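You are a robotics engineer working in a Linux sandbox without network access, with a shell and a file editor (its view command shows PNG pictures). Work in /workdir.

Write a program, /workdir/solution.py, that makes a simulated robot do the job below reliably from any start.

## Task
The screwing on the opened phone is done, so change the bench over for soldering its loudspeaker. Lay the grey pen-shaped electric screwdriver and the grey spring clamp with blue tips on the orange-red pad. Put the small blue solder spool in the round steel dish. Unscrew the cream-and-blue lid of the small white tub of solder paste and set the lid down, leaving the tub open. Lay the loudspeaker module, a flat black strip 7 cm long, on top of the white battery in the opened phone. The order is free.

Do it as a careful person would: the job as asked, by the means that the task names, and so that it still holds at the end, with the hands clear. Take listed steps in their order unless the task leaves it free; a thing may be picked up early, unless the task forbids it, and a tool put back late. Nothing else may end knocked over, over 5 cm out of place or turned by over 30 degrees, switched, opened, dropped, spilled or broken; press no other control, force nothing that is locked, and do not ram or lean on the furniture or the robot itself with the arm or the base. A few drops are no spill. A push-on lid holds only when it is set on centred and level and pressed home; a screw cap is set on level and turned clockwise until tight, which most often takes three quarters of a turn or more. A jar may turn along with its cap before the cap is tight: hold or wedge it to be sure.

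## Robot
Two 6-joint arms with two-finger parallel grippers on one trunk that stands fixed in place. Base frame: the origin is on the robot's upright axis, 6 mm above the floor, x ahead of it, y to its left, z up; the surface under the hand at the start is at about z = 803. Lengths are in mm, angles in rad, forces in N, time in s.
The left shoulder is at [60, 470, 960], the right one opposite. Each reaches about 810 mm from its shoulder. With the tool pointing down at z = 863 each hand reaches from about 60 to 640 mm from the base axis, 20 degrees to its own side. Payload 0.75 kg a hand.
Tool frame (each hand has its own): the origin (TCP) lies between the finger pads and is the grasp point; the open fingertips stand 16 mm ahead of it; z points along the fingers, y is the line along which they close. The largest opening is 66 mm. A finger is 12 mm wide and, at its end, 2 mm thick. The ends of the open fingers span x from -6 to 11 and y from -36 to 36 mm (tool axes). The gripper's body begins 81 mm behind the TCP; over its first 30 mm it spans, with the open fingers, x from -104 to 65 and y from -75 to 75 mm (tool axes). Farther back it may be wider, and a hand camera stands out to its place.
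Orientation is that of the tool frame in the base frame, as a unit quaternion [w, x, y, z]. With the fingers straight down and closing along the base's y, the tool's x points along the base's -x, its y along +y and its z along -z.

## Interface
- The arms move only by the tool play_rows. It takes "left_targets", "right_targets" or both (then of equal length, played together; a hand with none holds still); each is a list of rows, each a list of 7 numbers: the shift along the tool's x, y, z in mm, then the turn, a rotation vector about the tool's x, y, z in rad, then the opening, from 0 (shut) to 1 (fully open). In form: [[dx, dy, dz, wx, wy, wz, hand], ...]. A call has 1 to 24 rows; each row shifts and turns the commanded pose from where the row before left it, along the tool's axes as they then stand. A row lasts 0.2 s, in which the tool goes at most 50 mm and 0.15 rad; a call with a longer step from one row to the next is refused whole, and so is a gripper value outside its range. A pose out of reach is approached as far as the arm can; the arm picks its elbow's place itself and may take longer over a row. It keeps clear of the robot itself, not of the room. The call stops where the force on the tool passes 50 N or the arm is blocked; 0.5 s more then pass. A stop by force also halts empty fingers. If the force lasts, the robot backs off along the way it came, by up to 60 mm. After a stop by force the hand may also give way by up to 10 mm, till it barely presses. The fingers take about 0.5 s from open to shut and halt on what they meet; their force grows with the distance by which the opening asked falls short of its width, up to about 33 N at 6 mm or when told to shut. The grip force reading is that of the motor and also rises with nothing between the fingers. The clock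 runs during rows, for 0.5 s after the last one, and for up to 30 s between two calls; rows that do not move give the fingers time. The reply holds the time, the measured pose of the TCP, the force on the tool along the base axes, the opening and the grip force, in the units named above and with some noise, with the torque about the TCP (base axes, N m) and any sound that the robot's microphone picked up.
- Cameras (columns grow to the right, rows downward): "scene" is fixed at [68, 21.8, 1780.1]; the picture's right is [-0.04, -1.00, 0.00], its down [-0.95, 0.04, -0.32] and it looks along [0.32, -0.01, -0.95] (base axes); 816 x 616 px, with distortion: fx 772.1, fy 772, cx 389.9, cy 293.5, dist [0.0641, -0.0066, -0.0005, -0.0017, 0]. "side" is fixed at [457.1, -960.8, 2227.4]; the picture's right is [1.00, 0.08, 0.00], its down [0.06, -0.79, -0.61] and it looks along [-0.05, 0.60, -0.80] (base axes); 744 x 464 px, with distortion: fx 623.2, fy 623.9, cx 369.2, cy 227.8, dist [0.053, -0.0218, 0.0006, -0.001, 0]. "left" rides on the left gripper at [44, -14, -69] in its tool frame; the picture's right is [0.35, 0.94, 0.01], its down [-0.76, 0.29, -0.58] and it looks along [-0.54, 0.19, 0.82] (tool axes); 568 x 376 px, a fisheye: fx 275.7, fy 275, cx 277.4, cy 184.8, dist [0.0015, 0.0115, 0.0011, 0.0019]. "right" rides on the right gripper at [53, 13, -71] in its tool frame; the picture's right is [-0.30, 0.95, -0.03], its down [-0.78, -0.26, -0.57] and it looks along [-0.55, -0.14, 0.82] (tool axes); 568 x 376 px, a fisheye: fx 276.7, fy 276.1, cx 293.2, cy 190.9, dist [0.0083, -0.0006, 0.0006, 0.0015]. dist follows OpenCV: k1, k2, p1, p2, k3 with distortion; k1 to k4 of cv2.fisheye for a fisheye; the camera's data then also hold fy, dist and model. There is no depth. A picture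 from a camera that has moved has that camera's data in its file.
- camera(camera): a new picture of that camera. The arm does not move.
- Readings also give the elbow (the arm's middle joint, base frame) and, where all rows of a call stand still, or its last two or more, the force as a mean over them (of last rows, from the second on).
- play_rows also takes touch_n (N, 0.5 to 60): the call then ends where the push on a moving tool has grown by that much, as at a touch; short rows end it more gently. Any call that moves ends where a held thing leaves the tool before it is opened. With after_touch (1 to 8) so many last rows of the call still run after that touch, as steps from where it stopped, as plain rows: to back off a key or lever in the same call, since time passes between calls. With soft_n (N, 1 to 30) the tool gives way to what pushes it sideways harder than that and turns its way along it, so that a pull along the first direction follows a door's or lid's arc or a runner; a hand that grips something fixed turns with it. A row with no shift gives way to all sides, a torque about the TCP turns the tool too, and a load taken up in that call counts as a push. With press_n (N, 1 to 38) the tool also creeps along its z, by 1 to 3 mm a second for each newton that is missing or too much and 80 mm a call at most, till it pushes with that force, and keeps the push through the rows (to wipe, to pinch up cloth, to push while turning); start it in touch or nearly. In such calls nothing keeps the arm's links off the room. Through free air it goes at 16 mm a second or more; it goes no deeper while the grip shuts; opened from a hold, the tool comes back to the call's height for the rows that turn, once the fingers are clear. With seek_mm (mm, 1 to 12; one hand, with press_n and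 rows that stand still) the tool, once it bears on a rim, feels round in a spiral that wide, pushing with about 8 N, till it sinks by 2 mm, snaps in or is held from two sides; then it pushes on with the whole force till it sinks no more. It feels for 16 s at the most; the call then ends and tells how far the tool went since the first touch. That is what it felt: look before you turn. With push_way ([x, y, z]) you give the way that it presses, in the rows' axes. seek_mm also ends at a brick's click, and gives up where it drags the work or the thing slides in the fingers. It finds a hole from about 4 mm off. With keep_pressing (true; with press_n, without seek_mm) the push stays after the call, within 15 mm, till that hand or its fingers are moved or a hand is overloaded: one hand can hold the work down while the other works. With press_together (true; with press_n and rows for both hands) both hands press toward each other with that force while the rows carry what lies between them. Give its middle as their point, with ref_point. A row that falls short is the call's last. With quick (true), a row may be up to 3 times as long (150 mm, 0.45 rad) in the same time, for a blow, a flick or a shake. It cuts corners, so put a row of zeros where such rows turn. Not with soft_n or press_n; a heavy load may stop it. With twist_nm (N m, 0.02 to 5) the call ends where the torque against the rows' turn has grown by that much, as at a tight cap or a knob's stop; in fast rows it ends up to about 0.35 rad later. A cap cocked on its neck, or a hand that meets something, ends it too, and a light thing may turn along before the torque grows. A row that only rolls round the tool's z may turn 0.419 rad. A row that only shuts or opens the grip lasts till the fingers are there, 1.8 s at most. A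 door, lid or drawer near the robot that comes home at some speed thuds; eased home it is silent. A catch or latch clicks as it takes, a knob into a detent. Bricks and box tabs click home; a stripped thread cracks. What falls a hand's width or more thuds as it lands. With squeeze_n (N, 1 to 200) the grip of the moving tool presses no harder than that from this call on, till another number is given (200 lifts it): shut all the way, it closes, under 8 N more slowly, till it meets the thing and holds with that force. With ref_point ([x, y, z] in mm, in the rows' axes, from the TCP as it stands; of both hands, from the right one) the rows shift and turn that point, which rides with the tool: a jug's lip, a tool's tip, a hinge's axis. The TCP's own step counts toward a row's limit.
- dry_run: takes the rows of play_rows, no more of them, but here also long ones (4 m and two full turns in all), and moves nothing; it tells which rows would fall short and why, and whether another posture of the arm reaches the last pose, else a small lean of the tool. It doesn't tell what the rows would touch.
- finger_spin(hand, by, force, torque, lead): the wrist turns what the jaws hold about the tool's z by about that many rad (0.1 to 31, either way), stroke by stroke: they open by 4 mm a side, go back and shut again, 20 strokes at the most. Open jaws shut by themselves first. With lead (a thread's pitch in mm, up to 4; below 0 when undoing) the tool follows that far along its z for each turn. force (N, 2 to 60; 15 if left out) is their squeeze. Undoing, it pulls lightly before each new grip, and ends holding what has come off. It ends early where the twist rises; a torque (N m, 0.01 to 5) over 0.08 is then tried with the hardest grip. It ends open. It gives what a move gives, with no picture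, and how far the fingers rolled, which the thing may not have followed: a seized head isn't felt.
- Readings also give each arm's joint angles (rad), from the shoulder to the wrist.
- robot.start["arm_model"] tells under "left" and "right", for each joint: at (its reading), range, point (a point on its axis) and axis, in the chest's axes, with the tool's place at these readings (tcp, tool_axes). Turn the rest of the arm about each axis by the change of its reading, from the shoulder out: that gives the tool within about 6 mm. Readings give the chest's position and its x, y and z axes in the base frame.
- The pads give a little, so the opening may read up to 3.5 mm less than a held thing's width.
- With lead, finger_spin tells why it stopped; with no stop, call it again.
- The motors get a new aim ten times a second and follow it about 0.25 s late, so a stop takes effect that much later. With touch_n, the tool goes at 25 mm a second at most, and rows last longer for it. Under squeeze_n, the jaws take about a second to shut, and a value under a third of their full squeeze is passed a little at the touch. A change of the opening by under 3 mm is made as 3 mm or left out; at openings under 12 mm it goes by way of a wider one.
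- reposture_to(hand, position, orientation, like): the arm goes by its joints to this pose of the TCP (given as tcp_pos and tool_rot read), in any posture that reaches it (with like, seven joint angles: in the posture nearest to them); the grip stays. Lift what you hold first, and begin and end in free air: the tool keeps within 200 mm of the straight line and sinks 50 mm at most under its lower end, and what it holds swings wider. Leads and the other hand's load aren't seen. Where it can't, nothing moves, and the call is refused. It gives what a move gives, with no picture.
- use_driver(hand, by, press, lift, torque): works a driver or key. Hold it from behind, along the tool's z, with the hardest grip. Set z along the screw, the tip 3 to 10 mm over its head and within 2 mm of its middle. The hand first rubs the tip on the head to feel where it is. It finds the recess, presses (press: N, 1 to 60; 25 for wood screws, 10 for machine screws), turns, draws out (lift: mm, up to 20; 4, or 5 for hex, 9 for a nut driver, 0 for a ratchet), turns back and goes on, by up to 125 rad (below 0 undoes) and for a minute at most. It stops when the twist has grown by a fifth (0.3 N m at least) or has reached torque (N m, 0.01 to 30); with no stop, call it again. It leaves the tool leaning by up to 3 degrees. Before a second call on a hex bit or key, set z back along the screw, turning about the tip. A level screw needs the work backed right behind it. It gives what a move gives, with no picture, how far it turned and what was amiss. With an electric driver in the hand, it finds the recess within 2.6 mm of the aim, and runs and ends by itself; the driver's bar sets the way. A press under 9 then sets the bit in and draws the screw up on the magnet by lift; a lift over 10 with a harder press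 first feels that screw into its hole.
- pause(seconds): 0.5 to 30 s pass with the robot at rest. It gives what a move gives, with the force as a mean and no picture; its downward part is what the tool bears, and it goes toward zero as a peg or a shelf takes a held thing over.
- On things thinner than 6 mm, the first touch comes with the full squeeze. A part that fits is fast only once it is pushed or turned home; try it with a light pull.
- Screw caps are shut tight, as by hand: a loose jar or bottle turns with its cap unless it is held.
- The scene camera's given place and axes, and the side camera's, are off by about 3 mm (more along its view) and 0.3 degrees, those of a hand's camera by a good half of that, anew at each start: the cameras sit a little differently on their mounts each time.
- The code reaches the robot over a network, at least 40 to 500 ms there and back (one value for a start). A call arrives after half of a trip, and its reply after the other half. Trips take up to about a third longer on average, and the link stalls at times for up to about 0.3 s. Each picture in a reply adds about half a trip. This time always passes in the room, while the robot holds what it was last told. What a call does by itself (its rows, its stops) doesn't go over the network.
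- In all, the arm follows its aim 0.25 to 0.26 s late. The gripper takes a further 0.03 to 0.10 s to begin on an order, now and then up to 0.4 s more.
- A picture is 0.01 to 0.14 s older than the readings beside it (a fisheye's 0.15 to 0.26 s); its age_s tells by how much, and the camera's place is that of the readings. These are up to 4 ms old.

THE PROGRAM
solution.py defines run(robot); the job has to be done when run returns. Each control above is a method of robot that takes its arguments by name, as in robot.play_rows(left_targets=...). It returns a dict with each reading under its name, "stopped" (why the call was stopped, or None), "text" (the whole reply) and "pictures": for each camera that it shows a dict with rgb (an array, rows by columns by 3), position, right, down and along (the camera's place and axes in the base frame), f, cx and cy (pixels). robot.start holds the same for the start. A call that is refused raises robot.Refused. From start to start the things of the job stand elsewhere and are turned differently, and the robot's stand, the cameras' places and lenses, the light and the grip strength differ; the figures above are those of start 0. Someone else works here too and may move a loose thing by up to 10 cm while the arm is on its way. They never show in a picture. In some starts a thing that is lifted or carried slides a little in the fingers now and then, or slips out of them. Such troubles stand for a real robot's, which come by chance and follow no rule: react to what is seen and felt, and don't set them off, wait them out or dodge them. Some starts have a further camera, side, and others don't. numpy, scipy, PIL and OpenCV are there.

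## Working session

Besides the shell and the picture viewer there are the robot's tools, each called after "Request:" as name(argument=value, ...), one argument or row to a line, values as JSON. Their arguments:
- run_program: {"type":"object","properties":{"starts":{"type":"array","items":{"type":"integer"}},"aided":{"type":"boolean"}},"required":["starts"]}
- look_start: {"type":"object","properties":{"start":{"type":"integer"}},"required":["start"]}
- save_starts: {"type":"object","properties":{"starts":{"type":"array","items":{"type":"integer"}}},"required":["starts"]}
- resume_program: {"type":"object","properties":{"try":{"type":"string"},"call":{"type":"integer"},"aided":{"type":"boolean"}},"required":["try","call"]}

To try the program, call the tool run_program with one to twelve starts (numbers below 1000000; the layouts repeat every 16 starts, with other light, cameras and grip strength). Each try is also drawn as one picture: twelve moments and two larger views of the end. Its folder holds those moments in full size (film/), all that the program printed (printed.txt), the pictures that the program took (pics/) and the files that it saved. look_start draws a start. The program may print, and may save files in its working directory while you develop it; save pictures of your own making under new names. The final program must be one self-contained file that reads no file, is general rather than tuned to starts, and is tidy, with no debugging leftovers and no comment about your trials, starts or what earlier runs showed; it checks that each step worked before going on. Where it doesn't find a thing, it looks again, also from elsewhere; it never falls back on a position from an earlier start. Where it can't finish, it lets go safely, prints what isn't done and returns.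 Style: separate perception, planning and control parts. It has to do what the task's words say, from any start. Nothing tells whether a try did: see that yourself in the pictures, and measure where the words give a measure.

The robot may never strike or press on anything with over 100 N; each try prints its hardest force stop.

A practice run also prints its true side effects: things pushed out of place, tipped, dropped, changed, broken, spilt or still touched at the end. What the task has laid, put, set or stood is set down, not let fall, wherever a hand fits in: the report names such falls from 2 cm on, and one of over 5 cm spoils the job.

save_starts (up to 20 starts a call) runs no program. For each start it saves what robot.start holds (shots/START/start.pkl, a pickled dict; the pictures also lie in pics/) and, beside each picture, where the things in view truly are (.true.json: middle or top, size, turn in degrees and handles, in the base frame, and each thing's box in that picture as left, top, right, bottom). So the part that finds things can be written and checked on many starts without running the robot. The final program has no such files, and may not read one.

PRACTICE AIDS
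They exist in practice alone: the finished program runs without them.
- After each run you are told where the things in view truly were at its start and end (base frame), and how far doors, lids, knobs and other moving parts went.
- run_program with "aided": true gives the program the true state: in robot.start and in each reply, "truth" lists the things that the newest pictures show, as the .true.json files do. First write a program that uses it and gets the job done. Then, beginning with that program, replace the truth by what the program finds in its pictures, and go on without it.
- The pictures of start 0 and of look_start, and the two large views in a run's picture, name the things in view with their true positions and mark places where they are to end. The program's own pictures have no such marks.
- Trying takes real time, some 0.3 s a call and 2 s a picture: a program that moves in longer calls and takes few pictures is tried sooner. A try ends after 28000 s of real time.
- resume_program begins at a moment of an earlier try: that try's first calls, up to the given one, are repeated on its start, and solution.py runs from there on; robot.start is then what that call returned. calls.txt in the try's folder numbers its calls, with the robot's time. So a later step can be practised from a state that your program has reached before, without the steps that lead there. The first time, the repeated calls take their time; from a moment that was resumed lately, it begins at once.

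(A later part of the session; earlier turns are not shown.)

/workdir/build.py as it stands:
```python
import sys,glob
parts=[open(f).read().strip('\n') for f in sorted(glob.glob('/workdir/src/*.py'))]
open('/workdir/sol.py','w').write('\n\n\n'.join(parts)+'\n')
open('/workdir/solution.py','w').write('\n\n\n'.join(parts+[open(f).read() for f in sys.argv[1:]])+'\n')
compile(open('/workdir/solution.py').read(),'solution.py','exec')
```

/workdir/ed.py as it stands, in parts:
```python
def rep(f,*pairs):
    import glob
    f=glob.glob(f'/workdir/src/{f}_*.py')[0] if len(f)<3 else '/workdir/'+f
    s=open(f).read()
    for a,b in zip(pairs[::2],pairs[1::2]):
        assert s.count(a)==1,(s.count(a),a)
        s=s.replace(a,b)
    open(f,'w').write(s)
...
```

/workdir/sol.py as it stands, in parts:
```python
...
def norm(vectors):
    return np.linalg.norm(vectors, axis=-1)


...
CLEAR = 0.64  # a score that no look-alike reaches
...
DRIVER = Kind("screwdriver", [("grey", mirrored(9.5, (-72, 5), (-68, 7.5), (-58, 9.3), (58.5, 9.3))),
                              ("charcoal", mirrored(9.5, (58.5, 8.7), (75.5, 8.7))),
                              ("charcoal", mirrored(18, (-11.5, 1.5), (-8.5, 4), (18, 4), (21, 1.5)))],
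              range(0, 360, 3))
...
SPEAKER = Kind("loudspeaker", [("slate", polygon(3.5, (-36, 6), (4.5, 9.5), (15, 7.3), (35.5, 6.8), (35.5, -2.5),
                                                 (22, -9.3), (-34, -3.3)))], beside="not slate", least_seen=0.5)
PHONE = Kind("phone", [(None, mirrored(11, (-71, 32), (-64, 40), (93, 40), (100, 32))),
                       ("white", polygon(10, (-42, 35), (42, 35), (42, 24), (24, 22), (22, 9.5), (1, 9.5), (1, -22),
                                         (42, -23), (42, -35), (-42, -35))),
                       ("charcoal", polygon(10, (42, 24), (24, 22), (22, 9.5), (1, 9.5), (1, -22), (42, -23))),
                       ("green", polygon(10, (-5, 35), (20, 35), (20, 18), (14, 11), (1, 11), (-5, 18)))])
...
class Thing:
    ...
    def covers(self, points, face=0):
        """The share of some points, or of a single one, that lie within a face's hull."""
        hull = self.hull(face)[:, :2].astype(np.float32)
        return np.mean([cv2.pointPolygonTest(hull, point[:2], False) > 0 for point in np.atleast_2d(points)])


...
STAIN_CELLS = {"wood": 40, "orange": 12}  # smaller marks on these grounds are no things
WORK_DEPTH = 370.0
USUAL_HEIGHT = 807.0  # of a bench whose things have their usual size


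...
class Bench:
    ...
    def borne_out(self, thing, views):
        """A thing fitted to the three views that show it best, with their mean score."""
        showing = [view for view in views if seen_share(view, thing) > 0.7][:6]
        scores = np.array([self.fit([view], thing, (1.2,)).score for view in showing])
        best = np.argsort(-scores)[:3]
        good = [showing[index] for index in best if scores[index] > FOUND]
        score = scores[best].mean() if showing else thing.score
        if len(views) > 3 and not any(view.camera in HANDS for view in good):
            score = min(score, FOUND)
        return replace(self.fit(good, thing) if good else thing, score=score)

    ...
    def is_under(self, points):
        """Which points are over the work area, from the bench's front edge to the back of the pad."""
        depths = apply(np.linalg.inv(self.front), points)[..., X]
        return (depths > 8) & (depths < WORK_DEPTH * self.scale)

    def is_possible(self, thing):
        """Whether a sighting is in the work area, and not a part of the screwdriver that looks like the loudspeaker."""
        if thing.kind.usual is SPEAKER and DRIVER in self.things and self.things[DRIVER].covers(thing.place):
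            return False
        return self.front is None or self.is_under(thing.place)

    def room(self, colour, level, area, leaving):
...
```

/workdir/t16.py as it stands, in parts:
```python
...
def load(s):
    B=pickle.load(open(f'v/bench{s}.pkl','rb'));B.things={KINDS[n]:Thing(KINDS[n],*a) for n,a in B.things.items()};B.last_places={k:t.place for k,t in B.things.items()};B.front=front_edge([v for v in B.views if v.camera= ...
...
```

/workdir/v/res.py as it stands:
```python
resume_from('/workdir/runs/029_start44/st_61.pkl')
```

```bash
cd /workdir && cat t46.py t34.py t59.py t54.py t55.py ed.py mk.sh
```

```text
from t35 import *
RUNS=[r.split('/')[-1] for r in sorted(glob.glob('/workdir/runs/01[78]_*')+glob.glob('/workdir/runs/021_*'))]
def one(r):
    S=st(r,0);b=S.bench;old={k:b.things.pop(k) for k in LOOSE_THINGS};o=r;t0=time.time()
    for k in LOOSE_THINGS:
        t=b.locate(k,b.views,least=.4);d=norm(t.place-old[k].place);a=0 if k.is_round else np.degrees(np.arccos(np.cos(t.yaw-old[k].yaw)))
        o+=f' {t.score:.2f}'+(f'[{k.name} {d:.0f}mm {a:.0f}deg {t.place}]' if d>2 or a>3 else '')
    print(o,f'{time.time()-t0:.0f}s',flush=True)
if __name__=='__main__':
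    from multiprocessing import Pool
    with Pool(2) as P_: P_.map(one,sys.argv[1:] or RUNS)
from t28 import *
KN={k.name:k for k in (PAD,MICROSCOPE,*LOOSE_THINGS,LID,OPEN_TUB)}
def bench_of(r):
    B,V=views(r);b=Bench.__new__(Bench);C=b.calibration=Calibration();C.height=B['height'];C.views=V;C.mounts=B['mounts'];C.landmarks={v:0 for v,t in zip(V,B['tied']) if t}
    b.things={KN[n]:Thing(KN[n],*t) for n,t in B['things'].items()};b.last_known=dict(b.things);b.first_views=b.views[-14:];b.front=front_edge([v for v in V if v.camera=="scene"][-1],b.things[PAD]);return b,V
if __name__=='__main__':
  for r,p,y in (('012_start7',[327.6,20,718],104),('012_start15',[275.4,-9.8,760],102)):
    b,V=bench_of(r);o=''
    for i,v in enumerate(V[:42]):
        t=b.things[SPEAKER]=Thing(SPEAKER,np.array(p)+[1.5,-1,0],np.radians(y+2),b.scale)
        if seen_share(v,t)>.7: s=b.locate(SPEAKER,[v],around(t.place,14),.1);o+=f' {i}{v.camera[:2]}:{s.score if s else 0:.2f}'
    print(o)
from t34 import *
import glob
def one(run):
    b,V=bench_of(run[5:]);tr=open(run+'/trace.txt').read();out=[]
    def first(n,K):
        m=re.search(r"locate "+n+r" \[.*?\] \(array\(\[(.*?)\]\), (.*?), (.*?), (.*?)\)",tr);return Thing(K,np.array(eval(m[1])),np.radians(float(m[2])),float(m[3]))
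    b.things={PAD:b.things[PAD],MICROSCOPE:b.things[MICROSCOPE],**{K:first(K.name,K) for K in (PHONE,DISH,SPOOL,TUB,DRIVER,CLAMP)}}
    p=b.things[PAD]
    for i,v in enumerate(V[:14]):
        for t in b.sightings(v,SPEAKER,b.height,BENCH_AREA):
            if t.score>.33 and b.is_possible(t):
                u=b.uncovered(v,SPEAKER,t.place[Z])
                sh=[max(score_in(u,replace(t,place=t.at([s*d,0,0]))) for s in(1,-1)) for d in (12,20)]
                out.append((int(run.split('start')[1]),i,*p.own(t.place)[:2],t.score,*sh,norm(t.place-b.things[PHONE].place)/b.scale))
    return out
if __name__=='__main__':
    from multiprocessing import Pool
    with Pool(2) as P_: R=sum(P_.map(one,sorted(glob.glob('runs/02[159]*')+glob.glob('runs/033*')),1),[])
    pickle.dump(np.array(R),open('v/sight.pkl','wb'))
# score margins by kind and camera, from traces
import glob,re,collections,sys,numpy as np
S=collections.defaultdict(list)
for run in sorted(sum((glob.glob(f'runs/{p}*') for p in sys.argv[1:]),[])):
    for l in open(run+'/trace.txt'):
        m=re.match(r"(\d+)\s+locate (.*?) \[(.*?)\] (None|\(array.*, (.*?)\)) ",l)
        if m: S[m[2],'all' if ',' in m[3] else 's' if m[3]=="'s'" else 'h'].append((float(m[5] or 0),run.split('start')[1]+':'+m[1]))
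for k in sorted(S):
    v=sorted(set(S[k]));g=[x for x in v if x[0]];print(k,len(v),'med',np.median([x[0] for x in g] or [0]),'low',' '.join(f'{a}@{b}' for a,b in g[:4]),'| none',len(v)-len(g),' '.join(b for a,b in v if not a)[:70])
# end state of many runs, from the last scene picture
from t34 import *
import sys,glob
ims=[]
for run in sorted(glob.glob(f'runs/{sys.argv[1]}*')):
    b,V=bench_of(run[5:]);v=[v for v in V if v.camera=='scene'][-1];p=b.things[PAD]
    g=p.at(level_grid((-265,-180),(115,440),0,1.15)[::-1,::-1]);g[...,2]=b.height+8
    im=cv2.remap(v.rgb,v.project(g).astype(np.float32),None,cv2.INTER_CUBIC);cv2.putText(im,run.split('start')[1],(5,20),0,.7,(255,255,0),2);ims.append(im)
cam.save('p.jpg',cam.grid(ims,3))
def rep(f,*pairs):
    import glob
    f=glob.glob(f'/workdir/src/{f}_*.py')[0] if len(f)<3 else '/workdir/'+f
    s=open(f).read()
    for a,b in zip(pairs[::2],pairs[1::2]):
        assert s.count(a)==1,(s.count(a),a)
        s=s.replace(a,b)
    open(f,'w').write(s)
def cut(f,a,b,new):
    import glob
    f=glob.glob(f'/workdir/src/{f}_*.py')[0];s=open(f).read();assert s.count(a)==1,a;i=s.index(a);j=s.index(b,i) if b else len(s);open(f,'w').write(s[:i]+new+s[j:])
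# mk.sh : dev build;  mk.sh RUN CALL [extra.py] : dev build that resumes from runs/RUN/st_CALL.pkl
cd /workdir
if [ -n "$1" ]; then echo "resume_from('/workdir/runs/$1/st_$2.pkl')" > v/res.py; R=v/res.py; fi
python3 build.py dev_rec.py dev_trace.py dev_a.py dev_snap.py $R $3 && cp solution.py dev.py
```

```bash
cd /workdir && export OMP_NUM_THREADS=1 OPENBLAS_NUM_THREADS=1 && cat t35.py t58.py && python3 - <<'E'
import pickle,numpy as np
R=pickle.load(open('v/sight.pkl','rb'))
np.set_printoptions(precision=2,suppress=True,linewidth=150)
t=(R[:,7]>88)&(R[:,7]<108)
F=R[~t&(R[:,4]>.4)]
print(F[np.argsort(F[:,7])])
E
```

```text
import os,sys;os.chdir('/workdir/v');sys.path.insert(0,'/workdir')
from dev import *
import dev,cam,glob
class _R: log=[0]
dev.REC=_R
def st(r,k):
    f=sorted(glob.glob(f'/workdir/runs/{r}/st_*.pkl'),key=lambda p:int(p.split('st_')[-1][:-4]));return unsnap(f[k])
if __name__=='__main__':
  ims=[]
  for r in sys.argv[1:]:
    S=st(r,3);B=S.bench;tub=B.things[TUB];bodies=[a.body for a in S.arms.values()]
    p=plan_transfer(B,bodies[:1],tub,GRIPS,*tub_goals(B,tub));H=plan_handover(B,bodies,tub);lp=plan_lid(B,bodies,p,H)
    area=around(tub.place,170);room=B.room('wood',B.height,area,replace(tub,kind=LID));g=level_grid(area[0],area[1]-[70,0],B.height,.8)[::-1,::-1]
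    v=[v for v in B.views if v.camera=='scene'][0];im=sample(v.rgb,v.project(g)).copy();d=room(g)
    im[(d>0)&(d<1.5)]=(0,255,0);im[np.abs(norm((g-lp.thing.place)[...,:2])-19*tub.scale)<.7]=(255,255,0);ims.append(im[:337,:425])
  cam.save('p.jpg',cam.grid(ims,3))
from t34 import *
b,V=bench_of('033_start64');t=Thing(SPEAKER,np.array([375.1,87.8,804]),np.radians(2),1.0);ims=[]
for i,v in enumerate(V[:14]):
    if seen_share(v,t)>.3:
        f=b.fit([v],t,(1.2,));o=f'{i} {v.camera} seen {seen_share(v,t):.2f} score {f.score:.2f}'
        for c,sp in SPEAKER.spots.items():
            px=v.project(t.at(sp));sh=sample(v.shades,px)[sample(v.valid,px)>0];o+=f' {np.median(sh,0).astype(float).round(2).tolist()} {likeness(sh,c).mean():.2f}'
        print(o)
        g=level_grid(*around(t.place,55),807,.45)[::-1,::-1];im=sample(v.rgb,v.project(g)).copy();im[sample(v.valid,v.project(g))==0]//=2;cv2.putText(im,str(i),(5,20),0,.7,(255,255,0),2);ims.append(im)
L=log('033_start64')
g=cam.grid(ims,5);h=cam.grid([np.ascontiguousarray(L[i][2]['pictures']['right']['rgb']) for i in (169,178)],2)
cam.save('p.jpg',np.vstack([g,cv2.resize(h,(g.shape[1],400))]))
[[  51.     12.   -135.16  -22.66    0.42    0.41    0.26   72.02]
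 [  51.      8.   -131.36  -25.72    0.43    0.37    0.3    76.77]
 [  57.     11.   -126.66  -30.74    0.49    0.39    0.35   79.71]
 [  51.     12.   -132.24  -40.95    0.46    0.46    0.35   84.45]
 [  40.      4.   -143.75  104.08    0.44    0.33    0.18  108.05]
 [  55.      4.   -144.36  104.5     0.44    0.32    0.23  108.41]
 [  49.      1.    -48.94  -94.08    0.58    0.59    0.6   181.59]
 [  49.      1.    -42.18 -109.52    0.55    0.49    0.42  195.62]
 [  49.      1.    -38.95 -115.78    0.57    0.51    0.4   202.07]
 [  38.      1.    -26.05 -105.76    0.46    0.46    0.44  207.61]
 [  47.      1.    -27.51 -133.25    0.4     0.34    0.26  215.44]
 [  45.      1.    -67.9  -164.22    0.59    0.32    0.21  216.36]
 [  45.      1.    -68.65 -166.4     0.57    0.35    0.26  217.69]
 [  47.      1.    -26.48 -137.71    0.4     0.38    0.29  219.13]
 [  38.      1.    -18.71 -122.34    0.49    0.49    0.51  223.41]
 [  50.      2.   -112.01 -254.98    0.44    0.32    0.19  278.54]
 [  64.      2.    -76.82 -246.99    0.54    0.48    0.43  292.39]
 [  64.     12.    -75.03 -249.59    0.43    0.37    0.28  295.51]
 [  64.      9.    -73.04 -248.79    0.41    0.34    0.25  295.64]
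 [  51.     12.    -56.29 -253.08    0.4     0.33    0.32  297.52]
 [  64.      2.    -63.62 -248.17    0.51    0.53    0.44  299.31]
 [  64.      2.    -45.56 -248.29    0.5     0.44    0.38  308.15]
 [  39.      2.      8.64 -287.54    0.42    0.41    0.38  366.19]
 [  38.      2.     29.25 -291.94    0.42    0.39    0.38  380.88]
 [  57.      2.     62.72  296.57    0.57    0.56    0.52  384.04]
 [  31.      2.    -64.94  382.35    0.61    0.56    0.55  389.73]
 [  57.      2.     68.96  305.71    0.49    0.51    0.47  394.95]
 [  38.      2.     45.69 -301.12    0.41    0.44    0.38  398.37]
 [  46.      2.    -26.28  381.09    0.56    0.51    0.47  412.78]
 [  46.      2.    -22.01  392.83    0.46    0.48    0.42  425.35]
 [  47.      0.    -15.75 -566.96    0.48    0.52    0.4   596.2 ]
 [  47.     13.    -10.71 -566.75    0.5     0.53    0.42  597.48]]
```

```bash
cd /workdir && export OMP_NUM_THREADS=1 OPENBLAS_NUM_THREADS=1 && python3 - <<'E'
from ed import *
rep('dd','"""A thing fitted to the three views that show it best, with their mean score."""','"""A thing fitted to the three views that show it best, with the mean score of the best two."""',
 'score = scores[best].mean() if showing','score = scores[best[:2]].mean() if showing',
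 '''        """Whether a sighting is in the work area, and not a part of the screwdriver that looks like the loudspeaker."""
        if thing.kind.usual is SPEAKER and DRIVER in self.things and self.things[DRIVER].covers(thing.place):
            return False
        return self.front is None or self.is_under(thing.place)
''','''        """Whether a sighting is in the work area, and not of a grey tool that looks like the loudspeaker."""
        if thing.kind.usual is SPEAKER:
            driver, phone = self.things.get(DRIVER), self.things.get(PHONE)
            is_remote = phone and norm(thing.place - phone.place) > PARTS_REACH * self.scale
            if (driver and driver.covers(thing.place)) or (is_remote and thing.score < CLEAR):
                return False
        return self.front is None or self.is_under(thing.place)
''','WORK_DEPTH = 370.0\n','WORK_DEPTH = 370.0\nPARTS_REACH = 230.0  # farther than this from the phone, a part of it has to show clearly\n')
E
sh mk.sh && time python3 t46.py 033_start64 021_start32 029_start49 029_start45 033_start57 029_start51 021_start31 025_start38 029_start46 029_start47 025_start40 029_start55
```

```text
029_start49 0.72 0.84 0.82 0.90 0.74 0.74 0.75 11s
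033_start64 0.77 0.75 0.93 0.87 0.75 0.74 0.66[loudspeaker 367mm 0deg [373.8  87.  803. ]] 14s
021_start32 0.77 0.79 0.92 0.86 0.73 0.74 0.65[loudspeaker 385mm 139deg [371.7  87.2 803.8]] 10s
029_start45 0.75 0.75 0.85 0.90 0.76 0.73 0.74 20s
033_start57 0.77 0.77 0.93 0.89 0.77 0.74 0.73 11s
021_start31 0.76 0.82 0.94 0.87 0.73[screwdriver 2mm 3deg [333.4 -89.9 751.5]] 0.73 0.73 12s
029_start51 0.77 0.83 0.96 0.91 0.72 0.73 0.73 10s
025_start38 0.78 0.84 0.94 0.91 0.73 0.73 0.74 11s
029_start46 0.77 0.84 0.94 0.89 0.73 0.73 0.70 11s
025_start40 0.77 0.88 0.88 0.92 0.74 0.73 0.64 11s
029_start47 0.78 0.80 0.93 0.89 0.73 0.74 0.72 12s
029_start55 0.78 0.87 0.90 0.91 0.69 0.69 0.76 19s
real	1m25.460s
user	2m30.037s
sys	0m1.867s
```

```bash
cd /workdir && export OMP_NUM_THREADS=1 OPENBLAS_NUM_THREADS=1 && grep -n -i "speaker\|phone" runs/033_start62/trace.txt | cut -c1-200 | tail -24; cat src/f_plans.py
```

```text
42:40  locate phone ['s', 'r', 'r'] (array([313.3,  28.4, 736.4]), 271, 0.917, 0.74) 1.3s
48:40  locate loudspeaker ['s', 'r', 'r'] (array([343.8, 112.6, 736. ]), -3, 0.935, 0.67) 2.5s
223:175 STEP lay the loudspeaker on the battery
227:179  locate loudspeaker ['l'] (array([344.5, 113.3, 737.6]), 357, 0.925, 0.56) 0.6s
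228:179 approach loudspeaker left cost 93 [-16.7   4.   -3.8] yaw 9 pitch 4 goal [313.3  28.4 745.6]
232:184  grip (np.float64(15.725124978875577), 12, 'loudspeaker') 12.6 12.1 [327.8 118.  735.1]
239:188  locate phone ['l'] None 0.7s
240:188  locate phone ['l'] None 0.8s
246:194  locate loudspeaker ['l'] (array([305.4,  38.6, 744.8]), 98, 0.976, 0.46) 0.8s
247:194 transfer loudspeaker 
251:197  locate loudspeaker ['l'] (array([305.4,  32.5, 745.6]), 97, 0.924, 0.65) 0.5s
252:197 approach loudspeaker left cost 182 [ 0.   1.3 -3.8] yaw -1 pitch 4 goal [313.3  28.4 745.6]
259:205  grip (np.float64(15.712076823814987), 12, 'loudspeaker') 16.0 10.5 [302.5  30.9 743.8]
267:210  locate phone ['l'] None 0.7s
268:210  locate phone ['l'] None 0.8s
274:216  locate loudspeaker ['l'] (array([309.7,  25.1, 744.7]), 96, 0.883, 0.63) 0.6s
275:216 transfer loudspeaker 
281:219  locate phone ['s'] (array([312.3,  29.3, 735.7]), 270, 0.906, 0.65) 0.5s
285:219  locate loudspeaker ['s'] (array([308.1,  23.6, 744.8]), 93, 0.906, 0.45) 0.4s
# =============================================================================
# Planning: where to look from, how to grip, where to put things down
# =============================================================================

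LEAST_LIFT = 18.0
SAFE_FALL = 44.0
AMPLE_ROOM = 17.0  # round a thing that is set down
LOOSE_FIT = 6.0  # by so much less room is asked of things on the bench than of the fixtures
CLUTTER_HEIGHT = 36.0  # an empty hand travels above this
# Fingertip places in the pad's frame, with yaw and pitch in degrees, from which each hand surveys the bench.
SURVEY = {"left": ((-240, 250, 150, -25, 0), (-200, 300, 100, -85, 0), (-215, 215, 75, 60, 0),
                   (-215, 170, 60, -60, 25), (-205, 200, 60, -135, 0)),
          "right": ((-235, -110, 150, 20, 0), (-200, -170, 90, -55, 0), (-70, -100, 100, 140, 0),
                    (-215, 40, 70, 100, 30), (-130, -90, 80, 40, 10))}


@dataclass
class Grip:
    """How a kind of thing is held, in its model's measures."""
    spots: tuple  # along its x, the best first
    height: float  # of the fingertips over its foot
    width: float
    spare: float  # by so much wider the fingers come down
    lift: float  # it is carried with its foot so high over the bench
    force: float = 200.0
    yaws: range = (0, 180)
    pitches: tuple = (0, 12, -12, 22, -22, 32)
    support: Kind = None  # on which it is set down
    skews: tuple = (0,)  # by which the closing fingers may turn it
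    sways: tuple = (0,)  # along its y, by which they may come down off its middle
    within: float = 2.5  # the fingertips come so near to their aim, unless they stand on something


ANY_YAW = range(0, 360, 10)
GRIPS = {DRIVER: Grip((28, 22, 34), 1.5, 18.6, 7, 36, within=7),
         CLAMP: Grip((3,), 1, 18, 14, 34, 22),
         CLAMP_ON_EDGE: Grip((0, -8), 3, 12, 14, 34, 22),
         SPEAKER: Grip((0, 8, -8, 16, -14, -18, -22, -27), -4.5, 17, 9, 26, 12, (-1, 179), (0, 2, -2, 4, -4),
                       PHONE, (0, 10, -10), (1.3, 4, -1.4)),
         SPOOL: Grip((0,), 16, 33.4, 12, 32, 20, ANY_YAW, support=DISH),
         TUB: Grip((0,), 15.5, 38.4, 10, 20, 200, ANY_YAW, (0,)),
         OPEN_TUB: Grip((0,), 10, 35, 10, 20, 20, ANY_YAW, (0,)),
         LID: Grip((0,), 1.5, 38.4, 10, 36, 20, ANY_YAW, (0,))}
# A screwdriver that has slipped may have rolled its buttons to the side, so it is taken farther from them.
LATER_GRIPS = {**GRIPS, DRIVER: replace(GRIPS[DRIVER], spots=(40, 44, -28))}
# Points beyond a thing's outline that need room too: where the fingers open, and the screwdriver's bit.
OVERHANGS = {DRIVER: polygon(0, (28, 14), (28, -14), (-80, 0), (-88, 0), (-96, 0)),
             CLAMP: polygon(0, (3, 15), (3, -15))}
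TOUCHES = {SPEAKER: Grip((-24, -29, -18), -2.5, 0, 0, 20, 12, ANY_YAW[::3], within=8)}  # by shut fingers, to drag it


@dataclass
class Transfer:
    """The poses by which one hand takes a thing and sets it down."""
    hand: str
    thing: Thing
    grip: Grip
    hover: np.ndarray
    grasp: np.ndarray
    lifted: np.ndarray
    over: np.ndarray
    release: np.ndarray
    cost: float

    @property
    def width(self):
        return self.thing.scale * self.grip.width

    def as_gripped(self, pose):
        """The same transfer for a hand that has shut at a slightly different pose."""
        error = np.linalg.inv(self.grasp) @ pose
        return replace(self, grasp=pose, lifted=self.lifted @ error, over=self.over @ error,
                       release=self.release @ error)

    def thing_at(self, pose):
        """The held thing when the hand is at a pose."""
        held = pose @ np.linalg.inv(self.grasp) @ self.thing.pose
        return replace(self.thing, place=place_of(held), yaw=yaw_of(held))


def obstacles(bench, without=(), floor=None):
    """The fixtures, the known things and, if its height over the bench is given, a floor."""
    lens = bench.things[MICROSCOPE].pose @ shift(bench.scale * LENS_AHEAD)
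    blocks = [TRUNK] + [Block.between(lens, *(bench.scale * np.array(measure) for measure in part))
                        for part in MICROSCOPE_PARTS]
    left_out = [kind.usual for kind in (PAD, MICROSCOPE, *without) if kind]
    blocks += [Block.between(thing.pose, thing.scale * thing.kind.low - 50 * UP, thing.scale * thing.kind.high,
                             -LOOSE_FIT, thing.kind.is_round)
               for kind, thing in bench.things.items() if kind not in left_out]
    if floor is not None:
        blocks.append(Block.between(np.eye(4), (0, -1000, 0), (1000, 1000, bench.height + floor)))
    return blocks


def carrying_bounds(bench, plan):
    top = SAFE_FALL + place_of(plan.grasp)[Z] - plan.thing.place[Z]
    return Block.between(bench.front, (MARGIN, -1000, -1000), (1000, 1000, top + MARGIN))


def tightness(*gaps):
    """A cost that grows as the room to each obstacle runs out, and is infinite where there is too little."""
    least = np.min(gaps, 0)
    return np.where(least < 0, np.inf, 0.25 * np.maximum(18 - least, 0)**2 + 3 * np.maximum(7 - least, 0)**2).sum(-1)


def load_balls(thing, grasp):
    """A held thing as balls in tool axes."""
    kind = thing.kind
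    points = np.vstack([kind.edges[::8] * [1, 1, 0] + height * UP for height in (2, kind.high[Z] - 2)])
    return np.c_[apply(np.linalg.inv(grasp), thing.at(points)), np.full(len(points), 2.0)]


def nearest_free(space, pose, reach=60.0, spread=(1, 1, 1), room=MARGIN + 3):
    """The pose nearest to this one, turned alike, at which the arm has room; or None."""
    shifts = np.random.default_rng(0).normal(0, spread, (400, 3)) * np.linspace(0, reach / 1.5, 400)[:, None]
    poses = shift(shifts[np.argsort(norm(shifts))]) @ pose
    free = space.clearance_at(poses) >= room
    return poses[free.argmax()] if free.any() else None


def survey_poses(bench, hand):
    pad = bench.things[PAD]
    return [pad.pose @ hand_pose([x * pad.scale, y * pad.scale, z], *np.radians(angles))
            for x, y, z, *angles in SURVEY[hand]]


def viewing_poses(bench, place, height=110.0):
    """Poses from which a hand's camera has a place in the middle of its picture."""
    return [shift([*place[:2], bench.height]) @ spin(Z, yaw) @ hand_pose([-0.45 * height, 0, height], 0)
            for yaw in np.radians([0, 70, -70, 140, -140])]


def rest_pose(hand):
    return hand_pose([300, 480 * SIDE[hand], 1000], 0)


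def grasp_poses(thing, grip):
    """The ways to grip a thing, and a cost for each."""
    poses, costs = [], []
    angles = map(np.radians, (grip.yaws, grip.skews, grip.pitches))
    for spot, sway, yaw, skew, pitch in itertools.product(grip.spots, grip.sways, *angles):
        height = thing.scale * grip.height + 0.8 * FINGER_HALF_WIDTH * abs(np.sin(pitch))
        poses.append(thing.pose @ hand_pose([thing.scale * spot, sway, height], yaw + skew, pitch))
        costs.append(0.25 * abs(spot - grip.spots[0])**1.5 + 6 * abs(sway - grip.sways[0])
                     + 70 * pitch**2 + 80 * abs(skew))
    return np.array(poses), np.array(costs)


def backed_off(poses, rise):
    """Poses drawn back along their fingers until they are higher by so much."""
    return poses @ shift(np.multiply.outer(rise / poses[..., Z, Z], UP))


def posture_cost(hand, poses):
    """A cost that keeps the elbow bent and the wrist near the middle of its roll."""
    joints = joints_for(hand, poses)
    return 0.8 * joints[..., 5]**2 + 25 * np.maximum(0.9 - joints[..., 2], 0)


def plan_release(bench, body, thing, grip, grasp, goals, goal_costs, other=None):
    """The cheapest of some goals for a gripped thing: the hand's poses over it and at it, and the cost."""
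    space = Space(replace(body, opening=thing.scale * grip.width + grip.spare, load=None),
                  obstacles(bench, [thing.kind, grip.support]), other)
    releases = goals @ np.linalg.inv(thing.pose) @ grasp
    costs = goal_costs + posture_cost(body.hand, releases)
    chosen = np.argsort(costs + 1e6 * ~within_range(joints_for(body.hand, releases)))[:400]
    releases = releases[chosen]
    overs = shift(np.maximum(bench.height + thing.scale * grip.lift - goals[chosen, Z, 3], 15)[:, None] * UP) @ releases
    costs = costs[chosen] + tightness(*map(space.gaps_at, (releases, overs, backed_off(releases, 30))))
    return overs[costs.argmin()], releases[costs.argmin()], costs.min()


def plan_transfer(bench, bodies, thing, grips, goals, goal_costs, near=None):
    """The cheapest way to bring a thing to one of some poses. A grasp that is turned like near is preferred."""
    grip, plans = grips[thing.kind], []
    grasps, grasp_costs = grasp_poses(thing, grip)
    if near is not None:
        grasp_costs += 25 * np.minimum(norm(step_between(near, grasps)[:, 3:]), 1)
    high = backed_off(grasps, max(bench.height + thing.scale * grip.lift - thing.place[Z], LEAST_LIFT))
    low = backed_off(grasps, thing.scale * LEAST_LIFT)
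    for body in bodies:
        space = Space(replace(body, opening=thing.scale * grip.width + grip.spare, load=None),
                      obstacles(bench, [thing.kind]))
        looking = replace(space, body=replace(space.body, opening=FULL_OPENING))
        at_grasp = space.gaps_at(grasps)
        high_costs, low_costs = tightness(at_grasp, space.gaps_at(high)), tightness(at_grasp, space.gaps_at(low)) + 10
        costs = grasp_costs + posture_cost(body.hand, grasps) + np.minimum(high_costs, low_costs)
        for index in np.argsort(costs)[:25]:
            if costs[index] >= min([np.inf] + [plan.cost for plan in plans]):
                break
            grasp, lifted = grasps[index], (high if high_costs[index] < low_costs[index] else low)[index]
            over, release, cost = plan_release(bench, body, thing, grip, grasp, goals, goal_costs)
            hover = nearest_free(looking, backed_off(grasp, hover_rise(bench, grasp)), 70, (1, 1, 0))
            if hover is not None and np.isfinite(cost):
                plans.append(Transfer(body.hand, thing, grip, hover, grasp, lifted, over, release, costs[index] + cost))
    if not plans:
        raise NoRoom(f"no hand has room to move the {thing.kind.name}")
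    return min(plans, key=lambda plan: plan.cost)


def hover_rise(bench, pose):
    return bench.height + CLUTTER_HEIGHT + MARGIN - tips_of(pose)[Z]


def way_out(space, pose, rise):
    """Poses that raise a hand by so much: back along its fingers while there is room, then aside."""
    steps = backed_off(pose, np.linspace(0, rise, 13))
    gaps = space.clearance_at(steps)
    tight = np.flatnonzero(gaps < min(gaps[0] - 1, MARGIN))
    if not len(tight):
        return [steps[-1]]
    corner, clear = steps[max(tight[0] - 1, 3)], nearest_free(space, steps[-1], 90, (1, 1, 0))
    if clear is None:
        raise NoWay(f"no room to raise the {space.body.hand} hand")
    return [corner, *find_route(space, corner, clear)]


def footprint(thing):
    """Points that need bare ground: on a thing's outline, along its middle and where it overhangs."""
    kind = thing.kind
    middle = np.linspace(kind.low, kind.high, 20) * [1, 0, 0]
    return np.vstack([kind.edges[::5], middle, OVERHANGS.get(kind, np.zeros((0, 3)))]) * thing.scale


def crowding(gaps):
    return 30 * np.maximum(1 - gaps / AMPLE_ROOM, 0)**2 + 2.5 * np.maximum(7 - gaps, 0)**2


def bare_goals(thing, room, area, level, yaws):
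    """Poses in which a thing lies on bare ground, with a cost for having little room round it; the best first."""
    places = level_grid(*area, level, 6.0).reshape(-1, 3)
    goals = turned_about(places[room(places) > 8], np.radians(yaws))
    gaps = np.min([room(place_of(goals @ shift(point)).reshape(-1, len(yaws), 3)).ravel()
                   for point in footprint(thing)], 0)
    if not np.any(gaps > 0):
        raise Trouble(f"there is no bare place for the {thing.kind.name}")
    order = np.argsort(-gaps)[:np.sum(gaps > 0)]
    return goals[order], crowding(gaps[order])


def pad_goals(bench, thing):
    """Bare places on the pad; for the screwdriver better those that leave the clamp a good one too."""
    pad, clamp = bench.things[PAD], bench.things.get(CLAMP)
    area, level = around(pad.place, 170), bench.ground(thing.kind, pad.place)
    room = bench.room("orange", level, area, thing)
    goals, costs = bare_goals(thing, room, area, level, ANY_YAW)
    if thing.kind is DRIVER and clamp and not is_on_pad(bench, clamp):
        clamp_goals, clamp_costs = (each[:2400:2] for each in bare_goals(clamp, room, area, level, ANY_YAW))
        points = place_of(clamp_goals[:, None] @ shift(outer_corners(footprint(clamp))))
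        shapes = [Block.between(goal, thing.scale * thing.kind.low, thing.scale * thing.kind.high)
                  for goal in goals[:600]]
        left_over = [np.maximum(clamp_costs, crowding(shape.distance(points).min(1) - 3)).min() for shape in shapes]
        goals, costs = goals[:600], costs[:600] + left_over
    return goals, costs + 0.03 * norm(place_of(goals) - pad.place)


def dish_goals(bench, thing):
    goals = turned_about(bench.things[DISH].at([[0, 0, 2]]), np.radians(ANY_YAW))
    return goals, 2 * (1 - np.cos(yaw_of(goals) - thing.yaw))


def battery_goals(bench, thing):
    phone, slants = bench.things[PHONE], np.radians(np.arange(-40, 41, 5))
    return turned_about(phone.at([[0, 0, 10]]), phone.yaw + np.r_[slants, slants + np.pi]), 40 * np.tile(slants**2, 2)


def drag_goals(former, bench, thing):
    """Poses nearer the bench's front; with the tail about where it was, if the thing has slid from elsewhere."""
    tail = [TOUCHES[thing.kind].spots[0], 0, 0]
    back = (former.at(tail) - thing.at(tail)) * [1, 1, 0] if former else np.zeros(3)
    lengths = np.array([6, 0, 14] if 12 < norm(back) < 60 else [24, 16, 32])
    offsets = back * (12 < norm(back) < 60) - lengths[:, None] * bench.things[PAD].pose[:3, X]
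    return shift(offsets) @ thing.pose, 10.0 * np.arange(3)


def tub_goals(home, bench, tub):
    """Places near where a tub stood at first, better those that leave room to take the loudspeaker."""
    home = home or tub
    places = home.place + [(x, y, 0) for x, y in itertools.product((0, -8, 8, -16), (0, 8, 16, 24))]
    room = bench.room("wood", bench.height, around(home.place, 70), tub)(places)
    speaker = bench.things.get(SPEAKER)
    in_the_way = np.maximum(55 - norm(places - speaker.place), 0) if speaker else 0
    costs = 0.2 * norm(places - home.place) + in_the_way + 5 * np.maximum(tub.scale * tub.kind.radius - room, 0)
    return turned_about(places, [home.yaw]), costs


def lid_goals(bench, lid, keep_off=()):
    """Bare places on the bench, near the lid but away from some places and to their left."""
    area = around(lid.place, 170)
    room = bench.room("wood", bench.height, area, lid)
    goals, costs = bare_goals(lid, room, area, bench.height, ANY_YAW[::3])
    for place in keep_off:
        offsets = (place_of(goals) - place)[:, :2]
        costs += 8 * np.maximum(58 - norm(offsets), 0) + 20 * (offsets[:, Y] < 0)
    return goals, costs + 0.1 * norm(place_of(goals) - lid.place)


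def is_unmoved(before, now):
    turn = 0 if now.kind.is_round else now.kind.radius * np.sin((now.yaw - before.yaw) / 2)
    return max(norm((now.place - before.place)[:2]), abs(turn)) < 7


def is_on_pad(bench, thing):
    return bench.things[PAD].covers(thing.at(thing.kind.edges[::5]), 1) == 1


def is_in_dish(bench, thing):
    return norm(bench.things[DISH].own(thing.place)[:2]) < 20


def is_on_battery(bench, thing):
    return bool(np.all(np.abs(bench.things[PHONE].own(thing.at(thing.kind.edges))[:, :2]) < (44, 37)))


HOLDING_YAW = -np.pi / 2  # at which the left hand's fingers stand between those of the right


@dataclass
class Handover:
    """How the tub is held aslant in the air: its body by the right hand, its lid by the left."""
    frame: np.ndarray  # at the tub's foot, z along its axis, x the way the right fingers point
    scale: float
    stroke: tuple = None  # the yaws in that frame between which the left hand has room to turn

    def lid_pose(self, yaw=HOLDING_YAW, rise=0.0):
        return self.frame @ spin(Z, yaw) @ hand_pose(np.multiply.outer(self.scale * GRIPS[TUB].height + rise, UP), 0)

    def body_pose(self, back=0.0):
        return self.frame @ hand_pose([5 - back, 0, 0], 0, np.pi / 2)

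    def moved(self, before, after):
        """The same, once a hand that holds the tub has gone from one pose to another."""
        return replace(self, frame=after @ np.linalg.inv(before) @ self.frame)


def plan_handover(bench, bodies, tub):
    """A pose of the tub at which both arms have room, and the left hand most room to turn."""
    blocks = obstacles(bench, [TUB], floor=2)
    left, right = (Space(replace(body, opening=52, load=None), blocks) for body in bodies)
    pad, yaws = bench.things[PAD], HOLDING_YAW + np.radians(np.arange(-180, 181, 15))
    options = np.array(list(itertools.product((-205, -190, -175), range(130, 300, 15), np.radians(range(50, 140, 10)),
                                              np.radians((26, 32, 38)))))
    places = pad.at(options[:, :3] * [1, 1, 0]) + 33 * UP
    frames = shift(places) @ spin(Z, pad.yaw + options[:, 2]) @ spin(Y, options[:, 3])
    trial = Handover(frames, tub.scale)
    costs = (tightness(*(right.gaps_at(trial.body_pose(back)) for back in (-6, 20, 45)))
             + posture_cost("right", trial.body_pose()) + 0.06 * norm(places - tub.place) + 12 * options[:, 3]
             + 40 * np.maximum(0.6 - joints_for("right", trial.body_pose())[:, 4], 0))
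    plans = []
    for index in np.argsort(costs)[:min(90, np.isfinite(costs).sum())]:
        trial = Handover(frames[index], tub.scale)
        centres, radii = right.body.balls(joints_for("right", trial.body_pose()))
        apart = norm(centres - places[index]) > 65
        left.other = centres[apart], radii[apart]
        gaps = np.minimum(*(left.gaps_at(trial.lid_pose(yaws, rise)) for rise in (0, 18)))
        for steps in range(3, 13):
            for first in range(12 - steps, 13):
                cost = costs[index] + tightness(*gaps[first:first + steps + 1]) + 90 / steps
                plans.append((float(cost), replace(trial, stroke=(yaws[first], yaws[first + steps]))))
    cost, plan = min(plans, key=lambda each: each[0], default=(np.inf, None))
    if not np.isfinite(cost):
        raise Trouble("the hands have no room to open the tub")
    return plan


def plan_lid(bench, bodies, tub_plan, handover):
    """Where and how the left hand sets the lid down while the right holds the tub."""
    lid = replace(tub_plan.thing, kind=LID)
    grasp = grasp_poses(lid, GRIPS[LID])[0][0]
    goals = lid_goals(bench, lid, [tub_plan.thing_at(tub_plan.release).place, place_of(handover.frame)])
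    holder = bodies[1].balls(joints_for("right", handover.body_pose()))
    over, release, cost = plan_release(bench, bodies[0], lid, GRIPS[LID], grasp, *goals, holder)
    plan = Transfer("left", lid, GRIPS[LID], over, grasp, over, over, release, cost)
    return replace(plan, thing=plan.thing_at(release), grasp=release)
```

```bash
cd /workdir && export OMP_NUM_THREADS=1 OPENBLAS_NUM_THREADS=1 && python3 build.py && time python3 mock.py 0 5 2>&1 | tail -8; sh mk.sh; rm -rf src_034; cp -r src src_034; df -h /workdir | tail -1
```

```text
    with Pool(2) as P: P.map(job,[int(a) if a.isdigit() else a for a in sys.argv[1:]] or S)
                       ~~~~~^^^^^^^^^^^^^^^^^^^^^^^^^^^^^^^^^^^^^^^^^^^^^^^^^^^^^^^^^^^^^^^
    return self._map_async(func, iterable, mapstar, chunksize).get()
           ~~~~~~~~~~~~~~~~~~~~~~~~~~~~~~~~~~~~~~~~~~~~~~~~~~~~~~~^^
    raise self._value
FileNotFoundError: [Errno 2] No such file or directory: 'v/bench0.pkl'
/dev/vda        252G   15G   67G  19% /
real	0m28.353s
user	0m27.521s
sys	0m0.828s
```

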